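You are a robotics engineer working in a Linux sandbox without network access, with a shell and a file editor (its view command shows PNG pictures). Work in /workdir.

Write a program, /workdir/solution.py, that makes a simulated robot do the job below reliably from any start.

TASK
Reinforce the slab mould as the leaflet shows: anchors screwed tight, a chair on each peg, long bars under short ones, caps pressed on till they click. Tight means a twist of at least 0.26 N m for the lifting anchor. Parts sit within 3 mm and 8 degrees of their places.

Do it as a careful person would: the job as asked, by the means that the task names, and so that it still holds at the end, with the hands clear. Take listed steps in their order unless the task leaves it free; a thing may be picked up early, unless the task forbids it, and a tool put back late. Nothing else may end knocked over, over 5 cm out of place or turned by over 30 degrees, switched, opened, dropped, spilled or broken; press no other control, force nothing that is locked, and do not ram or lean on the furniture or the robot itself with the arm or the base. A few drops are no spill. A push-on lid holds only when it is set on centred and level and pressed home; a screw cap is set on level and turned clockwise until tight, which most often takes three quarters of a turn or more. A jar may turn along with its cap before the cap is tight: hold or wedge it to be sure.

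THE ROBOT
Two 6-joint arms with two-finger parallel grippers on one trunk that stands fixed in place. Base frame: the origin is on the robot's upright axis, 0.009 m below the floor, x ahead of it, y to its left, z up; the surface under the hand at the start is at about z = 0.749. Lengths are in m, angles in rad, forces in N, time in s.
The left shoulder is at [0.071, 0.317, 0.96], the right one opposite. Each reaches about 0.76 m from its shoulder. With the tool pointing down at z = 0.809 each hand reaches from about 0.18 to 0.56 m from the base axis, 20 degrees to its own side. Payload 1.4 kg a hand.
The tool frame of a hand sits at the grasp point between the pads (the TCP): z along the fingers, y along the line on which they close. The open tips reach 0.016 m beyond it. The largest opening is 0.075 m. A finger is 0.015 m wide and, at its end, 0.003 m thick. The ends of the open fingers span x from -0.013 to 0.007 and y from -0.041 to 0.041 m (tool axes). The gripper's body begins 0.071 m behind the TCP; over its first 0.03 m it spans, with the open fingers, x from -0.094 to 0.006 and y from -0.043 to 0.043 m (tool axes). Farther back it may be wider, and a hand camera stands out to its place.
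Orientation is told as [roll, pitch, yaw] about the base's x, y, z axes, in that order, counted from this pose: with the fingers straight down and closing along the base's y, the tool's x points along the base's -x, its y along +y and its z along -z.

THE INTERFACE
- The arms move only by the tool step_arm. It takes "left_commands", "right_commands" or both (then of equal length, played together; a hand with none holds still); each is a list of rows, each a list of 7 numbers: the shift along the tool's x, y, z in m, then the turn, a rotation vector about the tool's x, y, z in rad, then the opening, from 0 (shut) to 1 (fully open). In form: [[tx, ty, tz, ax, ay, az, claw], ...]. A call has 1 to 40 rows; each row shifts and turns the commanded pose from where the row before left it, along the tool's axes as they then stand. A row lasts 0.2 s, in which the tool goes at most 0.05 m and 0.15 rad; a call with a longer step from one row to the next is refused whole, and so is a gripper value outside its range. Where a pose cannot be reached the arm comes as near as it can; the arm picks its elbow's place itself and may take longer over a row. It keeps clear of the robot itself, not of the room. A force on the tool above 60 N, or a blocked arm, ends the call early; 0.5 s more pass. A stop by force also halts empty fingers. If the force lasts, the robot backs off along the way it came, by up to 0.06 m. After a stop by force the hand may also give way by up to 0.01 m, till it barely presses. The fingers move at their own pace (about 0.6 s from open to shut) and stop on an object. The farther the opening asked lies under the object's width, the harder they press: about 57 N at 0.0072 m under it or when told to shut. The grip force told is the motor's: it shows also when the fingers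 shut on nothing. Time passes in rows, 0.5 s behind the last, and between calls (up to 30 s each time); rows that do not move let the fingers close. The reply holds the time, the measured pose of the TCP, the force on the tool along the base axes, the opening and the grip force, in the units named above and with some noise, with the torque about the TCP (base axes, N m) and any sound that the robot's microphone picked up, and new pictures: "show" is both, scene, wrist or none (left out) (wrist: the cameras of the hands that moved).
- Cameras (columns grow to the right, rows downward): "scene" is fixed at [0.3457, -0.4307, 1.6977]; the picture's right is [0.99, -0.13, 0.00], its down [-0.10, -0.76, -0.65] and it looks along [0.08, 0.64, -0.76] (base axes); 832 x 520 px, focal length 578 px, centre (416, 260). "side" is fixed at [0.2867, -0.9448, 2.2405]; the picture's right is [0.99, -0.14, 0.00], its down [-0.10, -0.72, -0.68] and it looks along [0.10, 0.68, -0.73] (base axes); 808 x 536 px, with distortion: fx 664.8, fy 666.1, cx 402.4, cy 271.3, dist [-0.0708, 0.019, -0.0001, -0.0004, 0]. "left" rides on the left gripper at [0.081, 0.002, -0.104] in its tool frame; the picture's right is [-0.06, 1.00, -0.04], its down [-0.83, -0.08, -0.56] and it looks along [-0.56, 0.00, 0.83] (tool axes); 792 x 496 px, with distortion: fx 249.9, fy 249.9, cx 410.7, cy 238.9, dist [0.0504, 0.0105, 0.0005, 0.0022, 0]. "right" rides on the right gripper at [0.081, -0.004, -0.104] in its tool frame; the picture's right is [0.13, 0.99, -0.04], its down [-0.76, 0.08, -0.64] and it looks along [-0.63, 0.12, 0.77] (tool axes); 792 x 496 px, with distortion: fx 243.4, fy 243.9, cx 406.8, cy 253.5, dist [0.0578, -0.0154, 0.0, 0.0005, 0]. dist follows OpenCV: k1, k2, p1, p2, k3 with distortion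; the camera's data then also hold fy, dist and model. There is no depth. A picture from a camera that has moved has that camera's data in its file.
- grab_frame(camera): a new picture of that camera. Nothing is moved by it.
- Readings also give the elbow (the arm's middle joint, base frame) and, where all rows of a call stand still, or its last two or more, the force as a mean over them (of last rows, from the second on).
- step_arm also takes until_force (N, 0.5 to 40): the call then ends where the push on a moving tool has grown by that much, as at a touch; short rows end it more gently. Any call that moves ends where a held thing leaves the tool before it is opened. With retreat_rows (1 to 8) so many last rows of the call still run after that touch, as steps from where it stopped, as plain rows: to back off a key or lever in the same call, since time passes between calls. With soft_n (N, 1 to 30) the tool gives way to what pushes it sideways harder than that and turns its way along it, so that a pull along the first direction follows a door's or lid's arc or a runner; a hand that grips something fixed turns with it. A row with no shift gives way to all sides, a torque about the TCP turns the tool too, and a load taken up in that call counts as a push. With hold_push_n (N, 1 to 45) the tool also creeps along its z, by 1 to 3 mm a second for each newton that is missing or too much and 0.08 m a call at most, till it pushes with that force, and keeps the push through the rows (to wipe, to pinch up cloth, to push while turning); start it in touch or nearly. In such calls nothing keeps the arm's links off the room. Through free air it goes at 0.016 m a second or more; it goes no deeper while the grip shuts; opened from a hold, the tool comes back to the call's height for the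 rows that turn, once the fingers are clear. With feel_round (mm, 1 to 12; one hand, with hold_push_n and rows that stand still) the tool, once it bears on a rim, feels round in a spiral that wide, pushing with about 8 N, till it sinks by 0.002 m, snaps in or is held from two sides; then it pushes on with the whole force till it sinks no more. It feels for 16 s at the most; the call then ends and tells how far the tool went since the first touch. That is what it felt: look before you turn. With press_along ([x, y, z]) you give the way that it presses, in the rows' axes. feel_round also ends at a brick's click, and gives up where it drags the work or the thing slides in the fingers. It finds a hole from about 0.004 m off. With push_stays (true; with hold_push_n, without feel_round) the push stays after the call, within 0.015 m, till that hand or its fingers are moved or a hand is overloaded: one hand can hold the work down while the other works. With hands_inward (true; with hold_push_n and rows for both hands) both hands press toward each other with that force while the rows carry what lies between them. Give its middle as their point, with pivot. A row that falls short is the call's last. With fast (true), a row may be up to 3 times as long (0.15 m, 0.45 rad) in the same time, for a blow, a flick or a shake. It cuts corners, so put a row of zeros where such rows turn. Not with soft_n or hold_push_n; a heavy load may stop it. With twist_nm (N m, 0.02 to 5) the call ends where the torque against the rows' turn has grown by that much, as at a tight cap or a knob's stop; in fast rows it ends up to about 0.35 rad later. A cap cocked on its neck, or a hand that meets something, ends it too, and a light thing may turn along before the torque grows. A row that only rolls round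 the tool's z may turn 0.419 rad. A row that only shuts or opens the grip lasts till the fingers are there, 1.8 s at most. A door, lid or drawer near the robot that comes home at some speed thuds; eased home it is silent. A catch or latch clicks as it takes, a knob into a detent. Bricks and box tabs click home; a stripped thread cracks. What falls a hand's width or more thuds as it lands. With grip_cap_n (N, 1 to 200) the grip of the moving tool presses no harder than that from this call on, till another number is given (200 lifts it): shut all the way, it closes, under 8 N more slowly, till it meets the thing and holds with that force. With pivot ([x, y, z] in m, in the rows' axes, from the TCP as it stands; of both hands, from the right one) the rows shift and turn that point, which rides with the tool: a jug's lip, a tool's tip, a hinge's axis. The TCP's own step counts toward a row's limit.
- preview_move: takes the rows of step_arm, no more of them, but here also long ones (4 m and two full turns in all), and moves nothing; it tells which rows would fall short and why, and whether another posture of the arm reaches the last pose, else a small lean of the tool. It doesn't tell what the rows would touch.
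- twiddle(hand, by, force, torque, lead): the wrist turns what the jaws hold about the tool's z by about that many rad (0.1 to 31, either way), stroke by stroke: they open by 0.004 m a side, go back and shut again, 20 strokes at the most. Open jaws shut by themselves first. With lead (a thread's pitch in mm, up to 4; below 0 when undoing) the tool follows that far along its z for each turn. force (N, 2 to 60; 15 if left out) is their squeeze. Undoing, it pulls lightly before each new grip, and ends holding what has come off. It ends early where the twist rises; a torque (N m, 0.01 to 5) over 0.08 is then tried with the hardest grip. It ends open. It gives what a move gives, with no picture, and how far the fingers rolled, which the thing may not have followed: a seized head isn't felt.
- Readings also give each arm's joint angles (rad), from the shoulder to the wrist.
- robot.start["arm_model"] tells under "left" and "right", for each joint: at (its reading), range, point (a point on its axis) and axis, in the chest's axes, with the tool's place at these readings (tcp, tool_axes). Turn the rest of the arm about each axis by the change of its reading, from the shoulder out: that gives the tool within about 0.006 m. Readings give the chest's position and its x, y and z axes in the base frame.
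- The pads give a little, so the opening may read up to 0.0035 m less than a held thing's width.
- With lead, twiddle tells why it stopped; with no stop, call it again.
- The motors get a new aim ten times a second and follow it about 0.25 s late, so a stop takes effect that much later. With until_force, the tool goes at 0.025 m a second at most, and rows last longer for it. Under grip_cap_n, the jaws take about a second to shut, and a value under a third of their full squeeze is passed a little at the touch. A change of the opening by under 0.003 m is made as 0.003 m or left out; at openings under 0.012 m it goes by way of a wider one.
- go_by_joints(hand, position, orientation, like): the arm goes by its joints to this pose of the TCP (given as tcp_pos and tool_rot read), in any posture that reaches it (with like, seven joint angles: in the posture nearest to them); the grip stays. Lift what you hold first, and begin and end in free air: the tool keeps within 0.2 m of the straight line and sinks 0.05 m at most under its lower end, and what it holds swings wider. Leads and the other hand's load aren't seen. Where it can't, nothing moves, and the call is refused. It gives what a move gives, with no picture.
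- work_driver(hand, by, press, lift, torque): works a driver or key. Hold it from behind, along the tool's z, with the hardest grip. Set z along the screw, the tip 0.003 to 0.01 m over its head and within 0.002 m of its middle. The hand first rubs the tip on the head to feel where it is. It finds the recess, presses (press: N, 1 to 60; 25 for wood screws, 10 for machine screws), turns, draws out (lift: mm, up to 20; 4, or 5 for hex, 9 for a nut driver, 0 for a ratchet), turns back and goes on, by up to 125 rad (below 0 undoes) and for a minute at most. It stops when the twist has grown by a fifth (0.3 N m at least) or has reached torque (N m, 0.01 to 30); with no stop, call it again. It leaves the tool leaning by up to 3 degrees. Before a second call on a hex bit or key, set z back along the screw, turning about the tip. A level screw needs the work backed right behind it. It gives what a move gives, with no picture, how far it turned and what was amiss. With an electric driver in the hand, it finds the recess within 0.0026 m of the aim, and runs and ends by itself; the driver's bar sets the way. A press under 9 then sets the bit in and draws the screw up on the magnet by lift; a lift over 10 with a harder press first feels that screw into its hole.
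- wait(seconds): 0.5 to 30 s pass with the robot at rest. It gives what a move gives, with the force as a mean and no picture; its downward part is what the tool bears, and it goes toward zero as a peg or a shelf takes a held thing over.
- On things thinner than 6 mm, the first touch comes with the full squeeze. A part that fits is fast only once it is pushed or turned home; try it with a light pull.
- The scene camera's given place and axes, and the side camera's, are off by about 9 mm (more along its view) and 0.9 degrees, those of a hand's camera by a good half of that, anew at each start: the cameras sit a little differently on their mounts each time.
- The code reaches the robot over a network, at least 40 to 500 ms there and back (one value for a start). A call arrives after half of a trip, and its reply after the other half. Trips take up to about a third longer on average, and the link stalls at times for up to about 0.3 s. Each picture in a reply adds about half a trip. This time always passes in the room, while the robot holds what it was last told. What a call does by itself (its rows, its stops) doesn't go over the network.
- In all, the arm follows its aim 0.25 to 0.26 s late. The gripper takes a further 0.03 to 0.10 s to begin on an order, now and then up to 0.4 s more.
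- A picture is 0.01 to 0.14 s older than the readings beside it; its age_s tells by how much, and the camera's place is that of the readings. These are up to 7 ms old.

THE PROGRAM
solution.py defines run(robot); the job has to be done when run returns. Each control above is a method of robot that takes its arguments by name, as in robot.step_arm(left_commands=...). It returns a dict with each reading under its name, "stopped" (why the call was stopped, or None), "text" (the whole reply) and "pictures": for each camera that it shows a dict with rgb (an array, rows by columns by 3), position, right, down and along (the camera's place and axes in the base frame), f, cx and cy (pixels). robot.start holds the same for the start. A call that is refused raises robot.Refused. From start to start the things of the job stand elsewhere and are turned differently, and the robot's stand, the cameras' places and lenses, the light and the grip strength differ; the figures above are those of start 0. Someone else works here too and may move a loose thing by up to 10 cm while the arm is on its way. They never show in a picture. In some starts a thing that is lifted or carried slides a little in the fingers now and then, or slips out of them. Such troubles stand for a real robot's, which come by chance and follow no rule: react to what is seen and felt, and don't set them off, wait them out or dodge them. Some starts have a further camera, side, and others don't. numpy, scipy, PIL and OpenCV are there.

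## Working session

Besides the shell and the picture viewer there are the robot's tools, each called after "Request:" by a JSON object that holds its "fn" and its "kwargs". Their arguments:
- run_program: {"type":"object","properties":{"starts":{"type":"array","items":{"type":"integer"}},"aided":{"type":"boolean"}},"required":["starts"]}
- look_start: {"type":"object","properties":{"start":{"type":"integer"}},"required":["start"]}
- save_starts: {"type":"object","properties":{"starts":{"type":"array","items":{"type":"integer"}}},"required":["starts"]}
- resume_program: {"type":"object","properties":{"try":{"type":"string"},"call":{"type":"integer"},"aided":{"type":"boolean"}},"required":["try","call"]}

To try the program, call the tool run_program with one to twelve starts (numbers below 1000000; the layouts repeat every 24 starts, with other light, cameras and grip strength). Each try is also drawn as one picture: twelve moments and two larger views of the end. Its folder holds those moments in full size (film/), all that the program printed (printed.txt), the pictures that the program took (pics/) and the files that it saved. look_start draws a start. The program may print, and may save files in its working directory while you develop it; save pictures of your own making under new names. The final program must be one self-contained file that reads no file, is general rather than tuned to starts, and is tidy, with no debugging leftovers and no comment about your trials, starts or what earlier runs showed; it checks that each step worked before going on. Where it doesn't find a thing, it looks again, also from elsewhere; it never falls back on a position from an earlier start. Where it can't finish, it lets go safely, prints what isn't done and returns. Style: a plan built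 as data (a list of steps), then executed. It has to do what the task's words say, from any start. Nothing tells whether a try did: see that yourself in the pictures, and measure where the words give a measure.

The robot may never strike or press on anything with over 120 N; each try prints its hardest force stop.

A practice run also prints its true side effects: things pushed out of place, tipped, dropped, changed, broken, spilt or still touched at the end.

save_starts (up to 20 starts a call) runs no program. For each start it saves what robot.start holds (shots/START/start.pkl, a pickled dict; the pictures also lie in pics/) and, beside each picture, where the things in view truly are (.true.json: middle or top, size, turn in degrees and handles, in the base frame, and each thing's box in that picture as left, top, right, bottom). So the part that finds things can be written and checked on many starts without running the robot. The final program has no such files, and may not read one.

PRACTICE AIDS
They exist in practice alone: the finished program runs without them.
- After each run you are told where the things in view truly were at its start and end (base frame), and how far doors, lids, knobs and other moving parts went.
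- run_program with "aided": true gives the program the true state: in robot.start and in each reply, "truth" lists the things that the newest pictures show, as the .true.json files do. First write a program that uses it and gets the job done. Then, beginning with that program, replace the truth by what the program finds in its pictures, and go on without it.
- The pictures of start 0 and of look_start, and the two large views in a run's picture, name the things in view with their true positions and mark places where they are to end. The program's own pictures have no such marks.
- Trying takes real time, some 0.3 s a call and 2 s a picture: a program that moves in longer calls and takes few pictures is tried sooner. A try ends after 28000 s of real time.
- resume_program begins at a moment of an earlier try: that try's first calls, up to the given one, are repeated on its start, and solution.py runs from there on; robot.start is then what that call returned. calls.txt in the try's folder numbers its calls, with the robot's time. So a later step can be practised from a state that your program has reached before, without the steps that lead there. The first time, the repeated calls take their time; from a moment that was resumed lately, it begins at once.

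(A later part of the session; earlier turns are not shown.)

```bash
cd /workdir && cat src/s1_geometry.py src/s2_arms.py
```

```text
"""Reinforce the slab mould: anchors, chairs, long bars, short bars, caps.

The hand cameras survey the bench and calibrate the arms. The job is then laid out as a list
of steps. Each step plans its grasps and regrasps, seats one part and checks the result.
Lengths are in metres, angles in radians, and poses are 4 x 4 matrices.
"""
import itertools
from dataclasses import dataclass, field, replace
from functools import cached_property

import cv2
import numpy as np
from numpy.linalg import inv, norm
from scipy.spatial import ConvexHull
from scipy.spatial.transform import Rotation

PI = np.pi
MM = 0.001
UP = np.array([0.0, 0.0, 1.0])


class Trouble(Exception):
    """An action did not have the effect that it should have had."""


# ---------------------------------------------------------------------------- geometry

def turn(axis, angle):
    """Rotations about coordinate axis 0, 1 or 2."""
    out = np.tile(np.eye(4), np.shape(angle) + (1, 1))
    i, j = (axis + 1) % 3, (axis + 2) % 3
    out[..., i, i] = out[..., j, j] = np.cos(angle)
    out[..., j, i] = np.sin(angle)
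    out[..., i, j] = -out[..., j, i]
    return out


def shift(x=0.0, y=0.0, z=0.0):
    """Translations."""
    offset = np.stack(np.broadcast_arrays(x, y, z), -1)
    out = np.tile(np.eye(4), offset.shape[:-1] + (1, 1))
    out[..., :3, 3] = offset
    return out


def frame(position, axes):
    out = shift(*position)
    out[:3, :3] = axes
    return out


def nudged(pose, step):
    """The pose shifted by step[:3] and turned about its own origin by step[3:]."""
    spin = cv2.Rodrigues(np.array(step[3:], float))[0]
    return frame(pose[:3, 3] + step[:3], spin @ pose[:3, :3])


def difference(pose, target):
    """The step that nudges pose onto target."""
    spin = Rotation.from_matrix(target[:3, :3] @ pose[:3, :3].T).as_rotvec()
    return np.r_[target[:3, 3] - pose[:3, 3], spin]


def apply(pose, points):
    """Points moved by one pose, or a list of points moved by each of several poses."""
    if pose.ndim == 2:
        return np.asarray(points) @ pose[:3, :3].T + pose[:3, 3]
    return points @ np.swapaxes(pose[..., :3, :3], -1, -2) + pose[..., None, :3, 3]


def unit(vectors):
    return vectors / np.maximum(norm(vectors, axis=-1, keepdims=True), 1e-12)


def wrap(angle, period=2 * PI):
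    return (angle + period / 2) % period - period / 2


def heading(vector):
    return np.arctan2(vector[..., 1], vector[..., 0])


def grid(*axes):
    """All combinations of the values given, one to a row."""
    return np.stack(np.meshgrid(*axes, indexing="ij"), -1).reshape(-1, len(axes))


def slopes(function, x, steps):
    """Jacobian of a function by forward differences."""
    here = function(x)
    return np.stack([(function(x + e * s) - here) / s for e, s in zip(np.eye(len(x)), steps)], -1)


def fit_plane(points, tolerance, accept):
    """Point, normal and members of the best-filled plane whose normal is acceptable."""
    a, b, c = points[np.random.default_rng(0).integers(len(points), size=(3, 600))]
    normals = unit(np.cross(b - a, c - a))
    members = np.abs(points @ normals.T - (a * normals).sum(1)) < tolerance
    members = members[:, np.argmax(members.sum(0) * accept(normals))]
    for _ in range(5):
        if members.sum() < 12:
            return None
        centre = points[members].mean(0)
        normal = np.linalg.svd(points[members] - centre, full_matrices=False)[2][2]
        members = np.abs((points - centre) @ normal) < tolerance
    return centre, normal * np.sign(normal[2]), members


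# ---------------------------------------------------------------------------- arms

SHOULDERS = {"left": shift(0.06, 0.3, 0.96), "right": shift(0.06, -0.3, 0.96)}
SHOULDER_OUT, UPPER_ARM, FOREARM, WRIST_LINK = 0.02, 0.264, (0.245, 0.0, 0.06), 0.074
WRIST_TO_TCP = np.array([0.044, 0.0, 0.1664])
JOINT_LOW = np.array([-2.0, -1.536, 0.24, -1.536, -1.536, -2.059])
JOINT_HIGH = np.array([2.0, 2.059, 3.054, 1.536, 1.536, 2.059])
STIFFNESS = np.array([80.0, 80.0, 80.0, 10.0, 10.0, 10.0])
BACKLASH = np.array([2.5, 0.7, 0.3, 0.3, 1.0, 0.9]) * 1e-3
FULL_GAP = 0.075


def forward(joints):
    """Tool poses in the shoulder's frame."""
    q = np.moveaxis(np.asarray(joints, float), -1, 0)
    return (turn(2, q[0]) @ shift(SHOULDER_OUT) @ turn(1, q[1]) @ shift(z=UPPER_ARM)
            @ turn(1, q[2] - PI / 2) @ shift(*FOREARM) @ turn(1, q[3]) @ shift(WRIST_LINK)
            @ turn(2, q[4]) @ turn(0, q[5]) @ turn(1, PI / 2) @ shift(*WRIST_TO_TCP))


def inverse(poses):
    """Joint angles for tool poses in the shoulder's frame; NaN where out of reach."""
    axes = poses[..., :3, :3]
    wrist = poses[..., :3, 3] - axes @ WRIST_TO_TCP
    swing = heading(wrist)
    m = turn(2, -swing)[..., :3, :3] @ axes @ turn(1, -PI / 2)[:3, :3]
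    pitch = np.arctan2(-m[..., 2, 0], m[..., 0, 0])
    out = norm(wrist[..., :2], axis=-1) - SHOULDER_OUT - WRIST_LINK * np.cos(pitch)
    up = wrist[..., 2] + WRIST_LINK * np.sin(pitch)
    fore = norm(FOREARM)
    cosine = (out ** 2 + up ** 2 - UPPER_ARM ** 2 - fore ** 2) / (2 * UPPER_ARM * fore)
    bend = np.arccos(np.where(np.abs(cosine) <= 1, cosine, np.nan))
    lift = np.arctan2(out, up) - np.arctan2(fore * np.sin(bend), UPPER_ARM + fore * cosine)
    elbow = bend + np.arctan2(FOREARM[2], FOREARM[0])
    return np.stack([swing, lift, elbow, pitch - lift - elbow + PI / 2,
                     np.arcsin(np.clip(m[..., 1, 0], -1, 1)),
                     np.arctan2(-m[..., 1, 2], m[..., 1, 1])], -1)


def joint_room(joints):
    """How far the joints stay from their limits; negative where they can't be taken."""
    room = np.minimum(joints - JOINT_LOW, JOINT_HIGH - joints).min(-1)
    return np.nan_to_num(room, nan=-1.0)


def jacobian(joints, point):
    """How a frame that rides with the tool moves with each joint."""
    poses = forward(joints + np.eye(7, 6) * 1e-5) @ point
    return np.stack([difference(poses[6], pose) for pose in poses[:6]], 1) * 1e5


class Arm:
    """One arm: its readings, its commanded pose and its calibration."""

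    def __init__(self, name, reply):
        self.name = name
        self.base = SHOULDERS[name]
        self.offsets = np.zeros(6)
        self.links = None
        self.read(reply)
        self.command = self.motors
        self.opening = self.gap
        self.bias = np.zeros(6)
        self.balance = np.ones(3, np.float32)
        self.held = None
        picture = reply["pictures"][name]
        axes = np.stack([picture[key] for key in ("right", "down", "along")], 1)
        self.mount = inv(self.tool) @ frame(picture["position"], Rotation.from_matrix(axes).as_matrix())

    def read(self, reply):
        self.position, self.orientation, self.force, self.torque, self.gap = (
            np.array(reply[f"{self.name}_{key}"], float)[()]
            for key in ("tcp_pos", "tool_rot", "wrist_force", "wrist_torque", "finger_gap"))
        axes = Rotation.from_euler("xyz", self.orientation).as_matrix() * [-1, 1, -1]
        self.motors = self.joints_as_read(frame(self.position, axes), reply)
        last = self.motors if self.links is None else self.links
        self.links = np.clip(last, self.motors - BACKLASH, self.motors + BACKLASH)

    def joints_as_read(self, pose, reply):
        """The pose is read more finely than the angles, but says little of a straight arm."""
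        joints = inverse(inv(SHOULDERS[self.name]) @ pose)
        if joints[2] > 0.33:
            return joints
        swing, lift, _, elbow, pitch = reply[f"{self.name}_joint angles"][:5]
        return np.r_[joints[0], lift, elbow, pitch, joints[4:]]

    @property
    def tool(self):
        return self.pose_at(self.links)

    def pose_at(self, joints):
        return self.base @ forward(joints + self.offsets)

    def joints_for(self, poses):
        return inverse(inv(self.base) @ poses) - self.offsets

    def rows_along(self, path, pace):
        """Rows that take the commanded pose through a list of joint angles."""
        rows, claw = [], float(np.clip(self.opening / FULL_GAP, 0, 1))
        for joints in path:
            probe = forward(np.linspace(self.command, joints, 9))
            steps = np.array([difference(a, b) for a, b in zip(probe, probe[1:])]) * 8
            count = max(norm(steps[:, :3], axis=1).max() / 0.042, norm(steps[:, 3:], axis=1).max() / 0.135)
            poses = forward(np.linspace(self.command, joints, int(count / pace) + 2))
            rows += [[*difference(np.eye(4), step).tolist(), claw] for step in inv(poses[:-1]) @ poses[1:]]
            self.command = np.array(joints, float)
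        return rows


class Rig:
    """The link to the robot."""

    def __init__(self, robot):
        self.robot = robot
        self.arms = [Arm(name, robot.start) for name in SHOULDERS]
        self.heard = ""

    def read(self, reply):
        self.heard += "".join(line for line in reply["text"].splitlines() if line.startswith("heard"))
        for arm in self.arms:
            arm.read(reply)

    def play(self, paths, pace=1.0, rest=0, look=False, **options):
        """Play a joint path for each arm given. Returns why it stopped early, and the views."""
        rows = {arm: arm.rows_along(path, pace) for arm, path in paths.items()}
        count = max(map(len, rows.values())) + rest + 2 * look
        for own in rows.values():
            own += [[0.0] * 6 + own[-1][6:]] * (count - len(own))
        for first in range(0, count, 40):
            commands = {f"{arm.name}_commands": own[first:first + 40] for arm, own in rows.items()}
            show = "wrist" if look and first + 40 >= count else "none"
            reply = self.robot.step_arm(**commands, show=show, **options)
            self.read(reply)
            if reply["stopped"] or "commanded pose" in reply["text"]:
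                for arm in paths:
                    self.rest(arm)
                return reply["stopped"] or "the hand fell short", []
        return None, [View(arm, reply["pictures"][arm.name]) for arm in paths if look]

    def rest(self, arm):
        """Command the arm to stay just where it is."""
        arm.command, arm.bias = arm.motors, np.zeros(6)
        try:
            self.read(self.robot.go_by_joints(hand=arm.name, position=arm.position.tolist(),
                                              orientation=arm.orientation.tolist()))
        except self.robot.Refused:
            pass
```

```bash
cd /workdir && cat src/s3_view.py src/s4_calibration.py src/z_debug.py
```

```text
# ---------------------------------------------------------------------------- pictures

TRUNK = grid([-0.2, 0.125], [-0.455, 0.455], [0.85, 0.895])
HAND_BODY = grid([-94, 6], [-43, 43], [-101, -71]) * MM
FINGER = np.vstack([grid([-8, 6.7], [0, 3], [16]), grid([-92, 8.6], [0, 25.5], [-59, -71])]) * MM
FINGER_AS_SEEN = [np.vstack([grid([-6, 6.7], [0, 2.6], [16]), grid([-26, 7.4], [0, 6.5], [-10])]) * MM,
                  np.vstack([grid([-26, 7.4], [0, 6.5], [-10]) * MM, FINGER[4:]])]


def both_fingers(points, gap):
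    return [(points + [0, gap / 2, 0]) * [1, side, 1] for side in (-1, 1)]


def sample(image, pixels, smooth=True):
    """Values of an image at any array of pixel places; zero outside of it."""
    flat = pixels.reshape(-1, 2).astype(np.float32)
    padded = np.pad(flat, ((0, 512 - len(flat) % 512), (0, 0))).reshape(-1, 512, 2)
    values = cv2.remap(image, padded, None, cv2.INTER_LINEAR if smooth else cv2.INTER_NEAREST)
    return values.reshape(-1, *image.shape[2:])[:len(flat)].reshape(pixels.shape[:-1] + image.shape[2:])


def blur(image, sigma):
    return cv2.GaussianBlur(np.asarray(image, np.float32), (0, 0), sigma)


def grow(image, radius):
    size = 2 * int(round(radius)) + 1
    return cv2.dilate(image, cv2.getStructuringElement(cv2.MORPH_ELLIPSE, (size, size)))


def tint(colour, a, b):
    """Balance of two colour channels, which light and shade leave much the same."""
    return (colour[..., a] - colour[..., b]) / (colour[..., a] + colour[..., b] + 12)


class View:
    """A picture from a hand's camera, with the posture in which it was taken."""

    def __init__(self, arm, picture):
        self.arm, self.joints, self.gap = arm, arm.links, arm.gap
        self.rgb = picture["rgb"]
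        self.focus = np.array([picture["f"], picture.get("fy", picture["f"])])
        self.centre = np.array([picture["cx"], picture["cy"]]) - 0.5
        self.distortion = picture.get("dist", np.zeros(5))
        self.place(np.zeros(6))

    def place(self, slack):
        """Set the camera's pose: where the joints put it, nudged by some slack."""
        self.slack = slack
        self.pose = nudged(self.arm.pose_at(self.joints) @ self.arm.mount, slack)
        self.tool = self.pose @ inv(self.arm.mount)
        self.eye = self.pose[:3, 3]
        self.__dict__.pop("clear", None)

    def project(self, points, pose=None):
        local = apply(inv(self.pose if pose is None else pose), points)
        flat = local[..., :2] / np.maximum(local[..., 2:], 0.002)
        flat = np.where(local[..., 2:] > 0.002, flat, unit(flat) * 50)
        k1, k2, p1, p2, k3 = self.distortion
        field_edge = norm((self.centre + 30) / self.focus)
        x, y = np.moveaxis(flat / np.maximum(norm(flat, axis=-1, keepdims=True) / field_edge, 1), -1, 0)
        r2 = x * x + y * y
        skew = np.stack([2 * p1 * x * y + p2 * (r2 + 2 * x * x), 2 * p2 * x * y + p1 * (r2 + 2 * y * y)], -1)
        radial = 1 + r2 * (k1 + r2 * (k2 + r2 * k3))
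        return (flat * radial[..., None] + skew) * self.focus + self.centre

    def colour(self, pixels):
        return sample(self.rgb.astype(np.float32), pixels) * self.arm.balance

    def cover(self, pieces):
        """Mask of the pixels that some convex pieces fill."""
        mask = np.zeros(self.rgb.shape[:2], np.uint8)
        for piece in pieces:
            depth = (piece - self.eye) @ self.pose[:3, 2] - 0.01
            ahead = depth > 0
            if not ahead.any():
                continue
            if not ahead.all():
                share = (depth[ahead, None] / (depth[ahead, None] - depth[~ahead]))[..., None]
                cuts = piece[ahead, None] * (1 - share) + piece[~ahead] * share
                piece = np.vstack([piece[ahead], cuts.reshape(-1, 3)])
            corners = np.round(self.project(piece) * 16).astype(np.int32)
            cv2.fillConvexPoly(mask, cv2.convexHull(corners), 1, shift=4)
        return mask

    @cached_property
    def clear(self):
        """Mask of the pixels that neither the hand nor the trunk hides."""
        hand = [HAND_BODY * [1, 1.25, 1] + [0.004, 0, 0.002], HAND_BODY - [0, 0, 0.03]]
        hand += [finger for piece in FINGER_AS_SEEN for finger in both_fingers(piece, self.gap)]
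        mask = grow(self.cover([apply(self.tool, piece) for piece in hand]), 3) | grow(self.cover([TRUNK]), 6)
        mask[[0, 1, -2, -1]] = mask[:, [0, 1, -2, -1]] = 1
        return 1 - mask

    def corners(self, rays, count):
        """SIFT features of the picture redrawn along the given world rays."""
        pixels = self.project(self.eye + rays)
        image = sample(self.rgb.astype(np.float32) @ np.float32([0.15, 0.3, 0.55]), pixels).astype(np.uint8)
        mask = 1 - grow(1 - sample(self.clear, pixels, smooth=False), 9)
        points, codes = cv2.SIFT_create(count, contrastThreshold=0.008).detectAndCompute(image, mask)
        if len(points) < 5:
            return np.zeros((5, 3)), np.zeros((5, 128), np.float32)
        found = sample(rays.astype(np.float32), np.array([point.pt for point in points]) - 0.25)
        return unit(found) @ self.pose[:3, :3], np.sqrt(codes / codes.sum(1, keepdims=True))

    @cached_property
    def features(self):
        """Features as seen straight down and as seen all round: camera rays and their codes."""
        v, u = np.mgrid[-500:500, -500:500] / 300
        below = np.stack([u, -v, -np.ones_like(u)], -1)
        v, u = np.mgrid[-100:300, -940:940] / 300
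        around = np.stack([np.cos(u), -np.sin(u), -v], -1)
        return [self.corners(below, 2200), self.corners(around, 1200)]


def edge_offsets(profiles, offsets, strength=None):
    """Where each profile rises most steeply, and by how much it rises there."""
    rise = np.gradient(cv2.GaussianBlur(profiles.astype(np.float32), (25, 1), 2.5), axis=1) * 10
    rise = rise if strength is None else strength(rise)
    peaks = (rise >= np.roll(rise, 1, 1)) & (rise >= np.roll(rise, -1, 1))
    merit = rise * peaks * (1 - 0.5 * (offsets / offsets[-9]) ** 2)
    best = merit[:, 8:-8].argmax(1) + 8
    rows = np.arange(len(best))
    return offsets[best], (rise * peaks)[rows, best], best


def across(pixels, normals, span):
    """Offsets and pixel places along each normal, four to a pixel."""
    offsets = np.arange(-4 * round(span) - 8, 4 * round(span) + 9) / 4
    return offsets, pixels[:, None] + normals[:, None] * offsets[:, None]


# ---------------------------------------------------------------------------- calibration

SURVEY = np.array([(0.0, 0.0, 1.7, 1.44, 0.0, 0.0), (0.75, 0.5, 1.1, 1.35, 0.0, 0.3),
                   (0.5, 0.8, 0.7, 1.3, 0.25, -1.6), (0.9, 0.05, 1.7, 1.35, -0.2, 1.5),
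                   (0.1, 0.5, 1.1, 1.35, 0.0, 1.7), (-0.1, 0.35, 1.6, 1.4, 0.1, -1.0),
                   (-0.75, 0.5, 1.1, 1.35, 0.0, -0.3), (-0.5, 0.8, 0.7, 1.3, -0.25, 1.6),
                   (-0.9, 0.05, 1.7, 1.35, 0.2, -1.5)])
OFFSET_SPREAD = np.array([20, 20, 20, 30, 30, 60]) * 1e-3
BASE_SPREAD = np.array([3, 3, 3, 15, 15, 2]) * 1e-3
MOUNT_SPREAD = np.array([5, 5, 5, 15, 15, 15]) * 1e-3
SLACK_SPREAD = np.array([0.5, 0.5, 0.5, 1.5, 1.5, 1.5]) * 1e-3


def finger_edges(gap):
    """Curves along the fingers that the camera sees against the background, with their sides."""
    z = np.arange(14.0, -57, -1)
    thick = np.interp(-z, [-15, -10, -5, 0, 5, 10, 20, 30, 40, 50, 57],
                      [2.62, 3.51, 4.31, 5.08, 5.93, 6.52, 10.05, 14.08, 17.96, 21.77, 23.53])
    outer = np.c_[np.interp(-z, [-16, 60], [6.7, 8.6]), thick, z]
    z = np.arange(13.0, -20, -1)
    back = np.interp(-z, [-14, -8, 0, 10, 20], [-7.4, -13.0, -19.5, -25.7, -32.3])
    inner = np.c_[back, np.full_like(z, 0.13), z]
    tip = grid([6.5], np.linspace(0.5, 1.5, 4), [16])
    return [(curve, side * sense) for line, sense in ((outer, 1), (inner, -1), (tip, 1))
            for curve, side in zip(both_fingers(line * MM, gap), (-1, 1))]


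def fit_mount(arm, views):
    """Place the camera on the hand by the outline of the open fingers. Returns the pose and its weight."""
    views = [view for view in views if view.arm is arm and view.gap > FULL_GAP - MM]
    lens, curves = views[0], finger_edges(FULL_GAP)
    body = lens.project(grid([6], np.linspace(-30, 30, 30), np.linspace(-78, -66, 8)) * MM, arm.mount)
    grey = np.median([np.median(sample(view.rgb, body), 0) + 1.0 for view in views[:len(SURVEY)]], 0)
    arm.balance = (grey.mean() / grey).astype(np.float32)
    warmth = np.sort([view.rgb @ (arm.balance * np.float32([1, 0, -1])) for view in views], 0)
    warmth = warmth[len(views) // 3:].mean(0)
    points = np.vstack([curve for curve, _ in curves])
    step = np.zeros(6)
    for span in (25, 20, 14, 10, 7, 5, 4, 3, 3, 3):
        mount = nudged(arm.mount, step)
        normals = np.vstack([side * unit(np.gradient(lens.project(curve, mount), axis=0))[:, ::-1] * [1, -1]
                             for curve, side in curves])
        offsets, pixels = across(lens.project(points, mount), normals, span)
        profiles = sample(warmth, pixels)
        miss, rise, _ = edge_offsets(profiles, offsets, lambda r: r * (np.roll(profiles, 8, 1) < 14))
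        slope = slopes(lambda x: (lens.project(points, nudged(arm.mount, x)) * normals).sum(1), step, [1e-5] * 6)
        weights = (rise > 8) / (1 + (4 * miss / span) ** 2) / (0.5 + span / 10) ** 2
        weight = slope.T @ (slope * weights[:, None]) + np.diag(MOUNT_SPREAD ** -2)
        step = step + np.linalg.solve(weight, slope.T @ (weights * miss) - step / MOUNT_SPREAD ** 2)
    return nudged(arm.mount, step), inv(inv(weight) + np.diag((0.3 * SLACK_SPREAD) ** 2))


def cross_matrix(vectors):
    return np.cross(np.eye(3), vectors[..., None, :])


class Calibration:
    """Fits both arms to features that their cameras see from many postures."""

    def __init__(self, arms):
        self.arms, self.views, self.links = arms, [], {}

    def root(self, feature):
        while self.links.setdefault(feature, feature) != feature:
            feature = self.links[feature]
        return feature

    def add(self, view):
        for number, other in enumerate(self.views):
            pairs, rays = [], []
            for sort, ((a, a_codes), (b, b_codes)) in enumerate(zip(view.features, other.features)):
                likeness, rows = a_codes @ b_codes.T, np.arange(len(a))
                match = likeness.argmax(1)
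                best = likeness[rows, match]
                mutual = best >= likeness.max(0)[match]
                likeness[rows, match] = 0
                for k in rows[mutual & (1 - best < 0.58 * (1 - likeness.max(1)))]:
                    pairs.append(((len(self.views), sort, k), (number, sort, match[k])))
                    rays.append((a[k, :2] / a[k, 2], b[match[k], :2] / b[match[k], 2]))
            if len(pairs) < 18:
                continue
            a, b = np.swapaxes(rays, 0, 1).copy()
            agreed = cv2.findEssentialMat(a, b, np.eye(3), cv2.RANSAC, 0.999, 0.004)[1]
            if agreed is not None and agreed.sum() >= 12:
                for first, second in itertools.compress(pairs, agreed.ravel()):
                    self.links[self.root(first)] = self.root(second)
        self.views.append(view)

    def sightings(self):
        """Rough points, and for each sighting of one: the view, the point and the camera's ray."""
        tracks, points, seen = {}, [], []
        for feature in list(self.links):
            tracks.setdefault(self.root(feature), []).append(feature)
        for track in tracks.values():
            numbers = [feature[0] for feature in track]
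            if len(track) < 3 or len(set(numbers)) < len(track):
                continue
            rays = np.array([self.views[n].features[sort][0][k] for n, sort, k in track])
            poses = np.array([self.views[n].pose for n in numbers])
            world = np.einsum("nij,nj->ni", poses[:, :3, :3], rays)
            flat = np.eye(3) - world[:, :, None] * world[:, None]
            point = np.linalg.solve(flat.sum(0) + 1e-9 * np.eye(3), np.einsum("nij,nj->i", flat, poses[:, :3, 3]))
            towards = point - poses[:, :3, 3]
            if (unit(towards) * world).sum(1).min() > 0.98 and 0.07 < norm(towards, axis=1).min() < 1.6:
                seen += [(n, len(points), ray) for n, ray in zip(numbers, rays)]
                points.append(point)
        if len(points) < 40:
            raise Trouble("the cameras show too little to find the bench by")
        return (np.array(points), *map(np.array, zip(*seen)))

    def camera_slopes(self):
        """How each camera moves with its arm's offsets, base and mount, and with its own slack."""
        out = np.eye(6 * len(self.views), 36 + 6 * len(self.views), 36)
        for n, view in enumerate(self.views):
            arm, by_base = view.arm, np.eye(6)
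            by_base[:3, 3:] = -cross_matrix(view.eye - arm.base[:3, 3])
            first = 18 * self.arms.index(arm)
            out[6 * n:6 * n + 6, first:first + 18] = np.hstack([
                jacobian(view.joints + arm.offsets, arm.mount), by_base, np.kron(np.eye(2), view.tool[:3, :3])])
        return out

    def solve(self):
        """Bundle adjustment. Returns the points that came out well."""
        mounts = [fit_mount(arm, self.views) for arm in self.arms]
        points, cameras, owners, rays = self.sightings()
        count = len(self.views)
        prior = np.diag(np.r_[np.tile(np.r_[OFFSET_SPREAD, BASE_SPREAD, MOUNT_SPREAD], 2),
                              np.tile(SLACK_SPREAD, count)] ** -2)
        prior[12:18, 12:18], prior[30:36, 30:36] = (weight for _, weight in mounts)
        for tolerance in np.maximum(0.08 * 0.7 ** np.arange(22), 0.002):
            poses = np.array([view.pose for view in self.views])[cameras]
            towards = points[owners] - poses[:, :3, 3]
            expected, seen = unit(towards), np.einsum("nij,nj->ni", poses[:, :3, :3], rays)
            miss = expected - seen
            weights = (500 / np.sqrt(1 + (miss ** 2).sum(1) / tolerance ** 2))[:, None, None]
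            by_point = weights * (np.eye(3) - expected[:, :, None] * expected[:, None])
            by_point /= norm(towards, axis=1)[:, None, None]
            rows = np.concatenate([-by_point, weights * cross_matrix(seen), by_point, -weights * miss[..., None]], 2)
            products = np.swapaxes(rows, 1, 2) @ rows
            of_camera, of_point = np.zeros((count, 6, 10)), np.zeros((len(points), 3, 10))
            np.add.at(of_camera, cameras, products[:, :6])
            np.add.at(of_point, owners, products[:, 6:9])
            coupling = np.zeros((len(points), 3, count, 6))
            coupling[owners, :, cameras] = products[:, 6:9, :6]
            spread = inv(of_point[..., 6:9] + 100 * np.eye(3))
            follow = (spread @ coupling.reshape(len(points), 3, -1)).reshape(-1, 6 * count)
            reduced = -coupling.reshape(-1, 6 * count).T @ follow
            reduced.reshape(count, 6, count, 6)[range(count), :, range(count)] += of_camera[..., :6]
            pull = of_camera[..., 9].ravel() - follow.T @ of_point[..., 9].ravel()
            state = [np.r_[arm.offsets, difference(SHOULDERS[arm.name], arm.base), difference(mount, arm.mount)]
                     for arm, (mount, _) in zip(self.arms, mounts)] + [view.slack for view in self.views]
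            slope = self.camera_slopes()
            step = np.linalg.solve(slope.T @ reduced @ slope + prior, slope.T @ pull - prior @ np.concatenate(state))
            points = points + (spread @ of_point[..., 9:])[..., 0] - (follow @ (slope @ step)).reshape(-1, 3)
            for arm, own in zip(self.arms, step[:36].reshape(2, 3, 6)):
                arm.offsets = arm.offsets + own[0]
                arm.base, arm.mount = nudged(arm.base, own[1]), nudged(arm.mount, own[2])
            for view, own in zip(self.views, step[36:].reshape(-1, 6)):
                view.place(view.slack + own)
        self.stats = (len(points), np.median(norm(miss, axis=1)), np.bincount(cameras[norm(miss, axis=1) < 0.004], minlength=count))  # DEBUG
        agreed = np.bincount(owners, norm(miss, axis=1) < 0.004) >= 3
        return self.level(points[agreed & (np.trace(spread, axis1=1, axis2=2) < 0.004 ** 2)])

    def level(self, points):
        """Turn the whole frame so that the bench top is level."""
        low = points[(np.abs(points[:, 2] - 0.75) < 0.05) & (norm(points[:, :2] - [0.45, 0], axis=1) < 0.8)]
        plane = fit_plane(low, 0.002, lambda normals: np.abs(normals[:, 2]) > 0.995) if len(low) > 20 else None
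        if plane is None:
            raise Trouble("the bench top was not found")
        centre, normal, _ = plane
        change = nudged(shift(*centre), np.r_[0, 0, 0, np.cross(normal, UP)]) @ shift(*-centre)
        for arm in self.arms:
            arm.base = change @ arm.base
        for view in self.views:
            view.place(view.slack)
        return apply(change, points)




import pickle as _pk, time as _time
class _Spy:
    def __init__(s, robot):
        s._r = robot; s.start = robot.start; s.Refused = robot.Refused; s.f = open('log.pkl', 'wb'); s.n = 0; s.keep('start', {}, robot.start)
    def keep(s, name, k, r):
        if isinstance(r, dict): r = dict(r, pictures={c: dict(v, rgb=cv2.imencode('.png', v['rgb'])[1]) for c, v in (r.get('pictures') or {}).items()})
        _pk.dump((name, k, r), s.f); s.f.flush()
    def __getattr__(s, name):
        def call(**k):
            s.n += 1
            try: r = getattr(s._r, name)(**k)
            except s.Refused as e: s.keep(name, k, str(e)); raise
            s.keep(name, k, r); return r
        return call
_run = run
def run(robot):
    _run(_Spy(robot))
```

```bash
cd /workdir && cat dev/rp.py dev/t1.py dev/plot.py dev/mont.py dev/common.py dev/shp.py; cat last.sh
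```

```text
import sys,pickle,time,os,glob
import sol
from sol import *
np.set_printoptions(precision=4,suppress=True,linewidth=170)
def log(run):
    f=open(f'/workdir/runs/{run}/log.pkl','rb')
    while 1:
        try: n,k,r=pickle.load(f)
        except Exception: return
        yield n,k,r
def dec(r): return dict(r,pictures={c:dict(v,rgb=cv2.imdecode(v['rgb'],1)) for c,v in r['pictures'].items()})
class End(BaseException): pass
class Replay:
    class Refused(Exception): pass
    def __init__(s,run): s.it=log(run); s.start=dec(next(s.it)[2]); s.n=0
    def __getattr__(s,name):
        def call(**k):
            try: n,k0,r=next(s.it)
            except StopIteration: raise End()
            s.n+=1; assert n==name,(s.n,n,name)
            if isinstance(r,str): raise s.Refused(r)
            return dec(r)
        return call
def save(im,name='a'): cv2.imwrite(f'/workdir/v/{name}.png',np.clip(im,0,255).astype(np.uint8)[...,::-1] if im.ndim==3 else np.clip(im,0,255).astype(np.uint8))
def mont(T,cols):
    T=[np.dstack([t]*3) if t.ndim==2 else t for t in T]; H=max(t.shape[0] for t in T);W=max(t.shape[1] for t in T); M=np.zeros((H*((len(T)+cols-1)//cols),W*cols,3),np.float32)
    for i,t in enumerate(T): M[i//cols*H:i//cols*H+t.shape[0],i%cols*W:i%cols*W+t.shape[1]]=t
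    return M
from rp import *
for run in sys.argv[1:]:
    t=time.time(); R=Replay(run); rig=Rig(R); cal=Calibration(rig.arms)
    for q in SURVEY:
        for v in rig.play({a:[q] for a in rig.arms},look=True)[1]: cal.add(v)
    t1=time.time(); P=cal.solve(); print(run,'%.0f %.0f s'%(t1-t,time.time()-t1),cal.stats,len(P))
    for a in rig.arms: print('  ',np.round(a.offsets*1e3,1),np.round(difference(SHOULDERS[a.name],a.base)*1e3,1),np.round(difference(fit_mount(a,cal.views)[0],a.mount)*1e3,1),a.balance)
    h,e=np.histogram(P[:,2],np.arange(.72,.85,.001)); print('   slack',np.std([v.slack for v in cal.views],0)*1e3,R.start['truth'][0]['foot_top_z'][0],[(round(a*1000+.5,1),b) for a,b in zip(e.tolist(),h.tolist()) if b>14])
    for v in cal.views: v.__dict__.pop('features')
    cal.links={}; pickle.dump((cal,P,R.start['truth']),open(f'../runs/{run}/cal.pkl','wb'))
import numpy as np,cv2
def panel(series,W=700,H=170,title='',xy=False):
    im=np.full((H,W,3),255,np.uint8); cols=[(200,0,0),(0,0,220),(0,150,0),(0,150,200),(150,0,150),(0,0,0)]
    if not xy: series=[(np.arange(len(s)),np.asarray(s)) for s in series]
    X=np.concatenate([s[0] for s in series]);Y=np.concatenate([s[1] for s in series]); x0,x1,y0,y1=X.min(),X.max()+1e-9,Y.min(),Y.max()+1e-9
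    f=lambda x,y:np.c_[5+(x-x0)/(x1-x0)*(W-10),H-5-(y-y0)/(y1-y0)*(H-22)].astype(np.int32)
    if y0<0<y1: cv2.polylines(im,[f(np.array([x0,x1]),np.zeros(2))],0,(190,190,190))
    if x0<0<x1: cv2.polylines(im,[f(np.zeros(2),np.array([y0,y1]))],0,(190,190,190))
    for (x,y),c in zip(series,cols):
        P=f(np.asarray(x),np.asarray(y))
        if not xy: cv2.polylines(im,[P],0,c,1,cv2.LINE_AA)
        for p in P: cv2.circle(im,tuple(p.tolist()),2,c,-1)
    cv2.putText(im,f'{title} y[{y0:.3g},{y1:.3g}] x[{x0:.3g},{x1:.3g}]',(4,12),0,.42,(0,0,0)); cv2.rectangle(im,(0,0),(W-1,H-1),(0,0,0)); return im
import sys,cv2,numpy as np
out=sys.argv[1]; cols=int(sys.argv[2]); sc=float(sys.argv[3]); fs=sys.argv[4:]
crop=None
if ',' in fs[0]: crop=[int(v) for v in fs[0].split(',')]; fs=fs[1:]
T=[]
for f in fs:
    im=cv2.imread(f)
    if crop: im=im[crop[1]:crop[3],crop[0]:crop[2]]
    im=cv2.resize(im,None,fx=sc,fy=sc,interpolation=cv2.INTER_CUBIC if sc>1 else cv2.INTER_AREA)
    cv2.putText(im,f.split('/')[-1][:-4],(3,14),0,0.5,(0,255,255),1); T.append(im)
H=max(t.shape[0] for t in T);W=max(t.shape[1] for t in T)
M=np.zeros((H*((len(T)+cols-1)//cols),W*cols,3),np.uint8)
for i,t in enumerate(T): M[i//cols*H:i//cols*H+t.shape[0],i%cols*W:i%cols*W+t.shape[1]]=t
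cv2.imwrite('/workdir/v/'+out+'.png',M); print(M.shape)
import json,pickle,numpy as np,cv2
def load(s):
    st=pickle.load(open(f'/workdir/shots/{s}/start.pkl','rb'))
    d=json.load(open(f'/workdir/shots/{s}/pics/000_scene.true.json'))
    th=[v for v in d.values() if isinstance(v,list)][0]
    return st,th
def proj(p,P):
    P=np.asarray(P,float); d=P-np.asarray(p['position'])
    z=d@np.asarray(p['along']); x=d@np.asarray(p['right'])/z; y=d@np.asarray(p['down'])/z
    if 'dist' in p:
        k1,k2,p1,p2,k3=p['dist']; r2=x*x+y*y; k=1+k1*r2+k2*r2**2+k3*r2**3
        x,y=x*k+2*p1*x*y+p2*(r2+2*x*x), y*k+p1*(r2+2*y*y)+2*p2*x*y
    return np.stack([p['f']*x+p['cx'],p.get('fy',p['f'])*y+p['cy']],-1)
from align import *
from ortho import handmask
def ring(r,z,n=24): a=np.arange(n)*2*np.pi/n; return np.c_[r*np.cos(a),r*np.sin(a),np.full(n,z)]
def lathe(*rz): return np.vstack([ring(r,z) for r,z in rz])
def chair(g):
    rf,hf,rb,hb,w,h1,h2,rt,wt=g; P=[lathe((rf,0),(rf,hf)),lathe((rb,hf),(rb,hb))]
    def sec(r,w,z):
        a=np.linspace(np.arcsin(w/r),np.arccos(w/r),5); return np.vstack([np.c_[r*np.cos(a),r*np.sin(a),a*0+z],[w,w,z]])
    pr=np.vstack([sec(rb,w,hb),sec(rb,w,h1),sec(rt,wt,h2)])
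    return P+[pr@Rz(k*np.pi/2).T for k in range(4)]
def cap(g): return [lathe((g[0],0),(g[0],g[1]),(g[2],g[3]))]
def anchor(g): return [lathe((g[0],0),(g[0],g[1])),lathe((g[2],g[1]),(g[2],g[3]))]
def outline(p,pieces,step=1.5):
    uvs=[proj(p,v)-.5 for v in pieces]; m=np.zeros(p['rgb'].shape[:2],np.uint8); out=[]; o=0
    for uv in uvs:
        a=cv2.convexHull(uv.astype(np.float32),returnPoints=False).ravel(); b=np.roll(a,-1)
        cv2.fillConvexPoly(m,np.round(uv[a]*16).astype(np.int32),1,8,4)
        e=uv[b]-uv[a]; L=np.linalg.norm(e,axis=1); c=np.r_[0,np.cumsum(L)]; s=np.arange(step/2,c[-1],step); k=np.searchsorted(c,s)-1; t=(s-c[k])/L[k]
        out.append(np.c_[a[k]+o,b[k]+o,t,e[k,1]/L[k],-e[k,0]/L[k]]); o+=len(uv)
    out=np.vstack(out); I,J=out[:,:2].T.astype(int); t=out[:,2:3]; N=out[:,3:]; Vv=np.vstack(pieces); U=proj(p,Vv[I]*(1-t)+Vv[J]*t)-.5
    g=np.ones(len(U),bool)
    for d in(1.3,2.5):
        Q=(U+N*d).astype(np.float32); g&=cv2.remap(m|(1-p['free']),Q[None,:,0],Q[None,:,1],0,borderValue=1)[0]==0
    return I[g],J[g],t[g],N[g],U[g]
def search(im,U,N,L):
    o=np.arange(-L-2,L+2.1,.25); Q=(U[:,None]+N[:,None]*o[None,:,None]).astype(np.float32)
    pr=cv2.remap(im,Q[...,0],Q[...,1],cv2.INTER_LINEAR); gr=np.gradient(cv2.GaussianBlur(pr,(25,1),2.5),axis=1)
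    j=gr[:,8:-8].argmax(1)+8; i=np.arange(len(j)); return o[j],pr[i,j+8]-pr[i,j-8],pr[i,j-8]
def fit(items,x,sig,Ls=(4,3,2,2,2),minc=12):
    x0=x.copy()
    for L in Ls:
        H=np.diag(1/sig**2); b=-(x-x0)/sig**2; R=[]
        for p,im,model in items:
            I,J,t,N,U=outline(p,model(x))
            if len(I)<4: continue
            d,c,ins=search(im,U,N,L)
            def f(x): Vv=np.vstack(model(x)); return ((proj(p,Vv[I]*(1-t)+Vv[J]*t)-.5-U)*N).sum(1)
            Jm=np.array([f(x+e*s*1e-3)/(s*1e-3) for e,s in zip(np.eye(len(x)),sig)]).T
            w=(c>minc)/(1+(d/(L/4))**2)/.5**2; H+=Jm.T@(Jm*w[:,None]); b+=Jm.T@(w*d); R+=list(d[c>minc])
        x=x+np.linalg.solve(H,b)
    return x,np.median(np.abs(R)),len(R)
def prep(V):
    for p in V:
        if 'nom' not in p: p['nom']=(p['position'],axes(p))
        f=p['rgb'].astype(np.float32); g=np.median(f[440:490,340:450].reshape(-1,3),0); f=f/g*g.mean()
        p['warm']=f[...,0]-f[...,2]; p['dark']=1.5*f[...,0]-f[...,2]; p['red']=f[...,1]-.8*f[...,0]; p['free']=handmask(p)
def vis(p,P,dmax=.4):
    e=P-p['position']; uv=proj(p,P)
    return np.linalg.norm(e)<dmax and e@p['along']>.05 and 20<uv[0]<770 and 20<uv[1]<400 and p['free'][int(uv[1]),int(uv[0])]
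def tile(p,pieces,S=260,draw=True):
    uv=proj(p,np.vstack(pieces))-.5; c=(uv.max(0)+uv.min(0))/2; k=S/((uv.max(0)-uv.min(0)).max()*1.25+6)
    im=cv2.warpAffine(p['rgb'],np.array([[k,0,S/2-k*c[0]],[0,k,S/2-k*c[1]]]),(S,S),flags=cv2.INTER_CUBIC); im=(255*(im/255.)**.6).astype(np.uint8)
    if draw:
        for u in outline(p,pieces)[4]: cv2.circle(im,tuple(np.round((u-c)*k+S/2).astype(int).tolist()),1,(0,255,255),-1)
    return im[...,::-1]
if __name__=='__main__':
    V,S=aligned('005_start10'); prep(V); zt=.738; s=.304/.313/1000; T=[]
    th=V[0]['truth']
    def show(items,x):
        it=sorted(items,key=lambda a:np.linalg.norm(a[0]['position']-a[2](x)[0][0]))[:6]; T.append(np.hstack([tile(p,m(x)) for p,_,m in (it*6)[:6]]))
    items=[]; ch=[t for t in th if t['name']=='bar chair']; ch=[ch[2],ch[4]]
    for k,t in enumerate(ch):
        m=lambda x,k=k,t=t:[v*s@Rz(np.radians(t['yaw'])).T+[*(t['centre'][:2]+x[9+2*k:11+2*k]/1000),zt] for v in chair(x[:9])]
        items+=[(p,p['dark'],m) for p in V if vis(p,np.array(t['centre'])) and p['position'][1]<.0]
    x,r,n=fit(items,np.r_[20.7,4,16.5,20,5.6,40,47.2,15.5,9,np.zeros(4)],np.r_[np.ones(9)*2,np.ones(4)]); print('chair',x,r,n); show(items,x)
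    from common import load
    sc=load(10)[0]['pictures']['scene']
    for a,b in(((456,371),(486,342)),((472,471),(497,441))):
        D=norm_rays(sc,[a,b])@axes(sc).T; P=sc['position']+D*((zt+.014-sc['position'][2])/D[:,2:]); c=P.mean(0); e=P[1]-P[0]
        m=lambda x:[(v*s)@(Rz(x[6])@Ry(np.pi/2-np.arctan((x[2]-x[0])/x[1]))).T+[x[4],x[5],zt+x[0]*s] for v in anchor(x[:4])]
        items=[(p,p['warm'],m) for p in V if vis(p,c,.5) and p['position'][1]<.0]
        x=np.r_[13,50,17,56,P[0,:2],np.arctan2(e[1],e[0])]
        x,r,n=fit(items,x,np.r_[.01,.01,.01,.01,.02,.02,.3],Ls=(16,12,10,8,6,4)); x,r,n=fit(items,x,np.r_[3,3,3,3,.02,.02,.3]); print('anchor',x,r,n); show(items,x)
    items=[]
    for i in(-1,0,1):
      for j in(-1,1):
        m=lambda x,i=i,j=j:[(lathe((x[5],0),(x[5],x[6]),(x[7],x[8]))+[j*x[3],i*x[4],0])*s@Rz(x[2]).T+[x[0],x[1],zt+.0205]]
        items+=[(p,p['warm'],m) for p in V if vis(p,np.array([.4042+j*.059,.0715+i*.107,.76]),.3) and abs(p['position'][0]-.4)<.2 and abs(p['position'][1]-.07)<.25]
    n0=len(items)
    for i in(-1,1):
        m=lambda x,i=i:[(lathe((x[9],0),(x[9],x[10]))+[0,i*x[11],0])*s@Rz(x[2]).T+[x[0],x[1],zt+.0205]]
        items+=[(p,p['warm'],m) for p in V if vis(p,np.array([.4042,.0715+i*.053,.76]),.3)]
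    x,r,n=fit(items,np.r_[.4042,.0715,0,61,110,3.5,5,1,10,5.5,10,55],np.r_[.002,.002,.01,np.ones(9)*2],minc=30); print('pegs',x,r,n); show(items[:n0],x); show(items[n0:],x)
    cv2.imwrite('../v/a.png',np.vstack(T))
#!/bin/bash
d=$(ls -d /workdir/runs/* | tail -1); echo $d; sed 's/ \{20,\}//' $d/printed.txt | cut -c1-${1:-260}
```

```bash
cd /workdir && cat old/y_base.py; cat old/y_h.py; cat old/y5.py | head -120
```

```text
import pickle, time
import numpy as np, cv2
from scipy.spatial.transform import Rotation as Rot
np.set_printoptions(precision=4, suppress=True, linewidth=160)
DOWN = np.diag([-1.0, 1.0, -1.0]); UP = np.array([0, 0, 1.])
def rotm(v): return cv2.Rodrigues(np.array(v, float))[0]
def rotv(R): return Rot.from_matrix(R).as_rotvec()
def Rz(a): return rotm([0, 0, a])
def Ry(a): return rotm([0, a, 0])
def Rx(a): return rotm([a, 0, 0])
def frame(p=(0, 0, 0), R=np.eye(3)):
    T = np.eye(4); T[:3, :3] = R; T[:3, 3] = p; return T
inv = np.linalg.inv
def aim(yaw, tilt=0.0, roll=0.0): return Rz(yaw) @ Ry(-tilt) @ Rz(roll) @ DOWN
SH = {'left': np.array([0.06, 0.3, 0.96]), 'right': np.array([0.06, -0.3, 0.96])}
LO = np.array([-2.5, -1.536, 0.24, -1.536, -1.536, -2.059]); HI = np.array([2.5, 2.059, 3.054, 1.536, 1.536, 2.059])
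R0 = np.array([[0, 0, 1.], [0, 1, 0], [-1, 0, 0]])
L1, L2, BEND = 0.264, np.hypot(0.245, 0.06), np.arctan2(0.06, 0.245)
KP = np.array([80, 80, 80, 10, 10, 10.])
def fk(h, q):
    A = Rz(q[0]); p = SH[h] + A @ [0.02, 0, 0]
    A = A @ Ry(q[1]); p = p + A @ [0, 0, L1]
    A = A @ Ry(q[2]-np.pi/2); p = p + A @ [0.245, 0, 0.06]
    A = A @ Ry(q[3]); p = p + A @ [0.074, 0, 0]
    A = A @ Rz(q[4]) @ Rx(q[5]) @ R0
    return frame(p + A @ [0.044, 0, 0.1664], A)
def ik(h, T):
    p, R = T[:3, 3], T[:3, :3]
    W = p - R @ [0.044, 0, 0.1664] - SH[h]; a = np.arctan2(W[1], W[0])
    M = Rz(-a) @ R @ R0.T
    b = np.arcsin(M[1, 0]); P = np.arctan2(-M[2, 0], M[0, 0]); c = np.arctan2(-M[1, 2], M[1, 1])
    u = np.hypot(W[0], W[1]) - 0.02 - 0.074*np.cos(P); v = W[2] + 0.074*np.sin(P)
    ce = (u*u+v*v-L1*L1-L2*L2)/(2*L1*L2)
    if abs(ce) > 1: return None
    e = np.arccos(ce); q2 = np.arctan2(u, v) - np.arctan2(L2*np.sin(e), L1+L2*ce)
    return np.array([a, q2, e+BEND, P-q2-e-BEND+np.pi/2, b, c])
def ok(q, m=0.02): return q is not None and np.all(q > LO+m) and np.all(q < HI-m) and q[2] > 0.4
def jac(h, q, at=np.zeros(3)):
    T = fk(h, q) @ frame(at); J = []
    for e in np.eye(6)*1e-5:
        U = fk(h, q+e) @ frame(at); J.append(np.r_[U[:3, 3]-T[:3, 3], rotv(U[:3, :3] @ T[:3, :3].T)]*1e5)
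    return np.array(J).T
CAL = {'left': [0.00154, 0.0078, 0.00589, -0.0073, -0.01198, 0.03312, -1e-05, -0.0011, -0.00254, 0.00816, -0.01762, 0.00038, 0.08563, 0.01353, -0.10515, -0.42752, -0.52745, 1.52513], 'right': [-0.00275, 0.00955, 0.00557, -0.00621, 0.00224, -0.05651, -0.00078, 0.00184, -0.0021, -0.00687, -0.01777, -0.00069, 0.06919, -0.01035, -0.09853, -0.49024, -0.49462, 1.44602]}
LOG = []
def extra(r): return [l for l in r['text'].split('\n') if not l.startswith(('t:', 'left_', 'right_', 'chest', 'left joints', 'right joints'))]
class Arm:
    def __init__(s, robot, h):
        s.robot, s.h = robot, h; c = np.array(CAL[h]); s.off = c[:6]
        s.base = frame(SH[h]+c[6:9], rotm(c[9:12])) @ frame(-SH[h]); s.cmd = None; s.take(robot.start); s.cmd = s.read
        s.claw = 0 if s.r[h+'_grasp_force'] > 5 else s.r[h+'_finger_gap']/.075; s.bias = np.zeros(6); s.goal = s.T
    def take(s, r, tag=''):
        s.r = r; h = s.h; s.read = frame(r[h+'_tcp_pos'], Rot.from_euler('xyz', r[h+'_tool_rot']).as_matrix() @ DOWN)
        s.q = ik(h, s.read); s.T = s.base @ fk(h, s.q+s.off)
        LOG.append(dict(r, tag=tag, h=h, T=s.T, cmd={h: s.cmd}, pictures={k: dict(v, rgb=cv2.imencode('.png', v['rgb'])[1]) for k, v in (r.get('pictures') or {}).items()}))
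    def joints(s, T):
        q = ik(s.h, inv(s.base) @ T); assert ok(q), (q, T); return q - s.off
    def sync(s):
        T = s.read; s.take(s.robot.go_by_joints(hand=s.h, position=s.r[s.h+'_tcp_pos'], orientation=s.r[s.h+'_tool_rot'])); s.cmd = T; s.bias *= 0
    def play(s, qs, tag='', still=0, **k):
        rows = []
        for q in qs:
            q0 = ik(s.h, s.cmd); D = inv(s.cmd) @ fk(s.h, q)
            n = int(max(np.linalg.norm(D[:3, 3])/.035, np.linalg.norm(rotv(D[:3, :3]))/.135, np.abs(q-q0)[:5].max()/.06))+1
            for i in range(n):
                T = fk(s.h, q0+(q-q0)*(i+1)/n); D = inv(s.cmd) @ T; s.cmd = T; rows.append([*D[:3, 3], *rotv(D[:3, :3]), s.claw])
        rows += [[0]*6+[s.claw]]*still
        for i in range(0, len(rows), 40):
            s.take(s.robot.step_arm(**{s.h+'_commands': np.array(rows[i:i+40], float).tolist()}, **(k if i+40 >= len(rows) else {})), tag)
            if i+40 < len(rows) and extra(s.r): print('!!', extra(s.r))
        s.report(tag)
    def report(s, tag):
        r, h = s.r, s.h; f = lambda v, n=1: np.round(v, n).tolist()
        print(len(LOG)-1, tag, 'z %.1f' % (s.T[2, 3]*1e3), f((s.T-s.goal)[:3, 3]*1e3), f(np.degrees(rotv(s.T[:3, :3] @ s.goal[:3, :3].T))), 'F', r[h+'_wrist_force'], r[h+'_wrist_torque'], 'g', r[h+'_finger_gap'], r[h+'_grasp_force'], extra(r) or '')
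    def go(s, T, tag='go', **k):
        s.goal = T; s.bias *= 0; s.play([s.joints(T)], tag, **k)
    def line(s, T, tag='line', v=.02, gain=0, F=None, **k):
        A = s.goal; w = rotv(A[:3, :3].T @ T[:3, :3]); n = int(max(np.linalg.norm((T-A)[:3, 3])/v, np.linalg.norm(w)/.12))+1
        qs = [s.joints(frame(A[:3, 3]+(T-A)[:3, 3]*t, A[:3, :3] @ rotm(w*t))) for t in np.arange(1, n+1)/n]; s.goal = T
        s.play([q+s.bias+(0 if F is None else jac(s.h, q).T @ F/KP) for q in qs], tag, **k)
        e = np.r_[(T-s.T)[:3, 3], rotv(T[:3, :3] @ s.T[:3, :3].T)]
        s.bias = s.bias + np.linalg.solve(jac(s.h, s.q), e*gain)
    def grip(s, w, tag='grip', **k):
        s.claw = w/.075; s.play([], tag, still=2, **k)
    def descend(s, T, hs, **k):
        for z in hs: s.line(frame(UP*z) @ T, 'desc', v=.01, gain=.8, **(k if z == hs[-1] else {}))
zt = .738; S = .304/.313
def run(robot):
    try: main(robot)
    finally: pickle.dump(LOG, open('log.pkl', 'wb')); print(' '*2600)
XY = np.array([.7, .7, 0, .7, .7, 0.5])
def pick(a, P, R, w=.06):
    a.claw = w/.075; a.go(frame(P+UP*.075, R)); a.descend(frame(P, R), [.05, .04, .03, .02, .01, .005, 0], show='wrist'); a.grip(0, show='wrist'); a.bias *= 0
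    a.line(frame(P+UP*.075, R), 'lift', show='wrist')
def show(a, b):
    a.go(frame([.33, -.2, .95], aim(.3, .5))); a.go(frame([.35, 0.0, 1.02], Rz(1.4) @ Ry(-1.5) @ DOWN))
    b.go(frame([.33, .09, 1.03], Rz(-1.3) @ Ry(-1.3) @ DOWN), show='wrist'); b.go(frame([.25, .4, 1.0], aim(0, .3))); a.go(frame([.33, -.1, .95], aim(.6, .4)))
def push(a, fs, **k):
    for f in fs:
        g = a.goal.copy(); g[2, 3] = a.T[2, 3]; a.goal = g; a.line(g, 'push%g' % f, gain=XY*.3, F=np.r_[0, 0, -f, 0, 0, 0], **(k if f == fs[-1] else {}))
def main(robot):
    a = Arm(robot, 'right'); a.sync()
    P = np.array([.3462, -.0325, .819]); R = aim(.75)
    a.descend(frame(P, R), [.03, .025, .02, .016, .012, .009, .006, .004, .002]); push(a, [1, 2, 2]); a.grip(0.06); a.bias *= 0
    P = np.array([.3447, -.0353, .798+.008]); R = aim(.75, .1)
    a.descend(frame(P, R), [.016, .012, .008, .004, 0]); a.grip(0, show='wrist')
    for f in (3, 7, 10, 13, 16, 20, 26, 33):
        a.bias *= 0; push(a, [2, 3, f], still=4, show='wrist'); push(a, [0]); a.bias *= 0
        g = frame(P+UP*.005, R)
        for i in range(14):
            a.line(g, 'up', gain=.5)
            if a.T[2, 3] > P[2]+.0035: break
        a.play([], 'look', still=1, show='wrist')
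```

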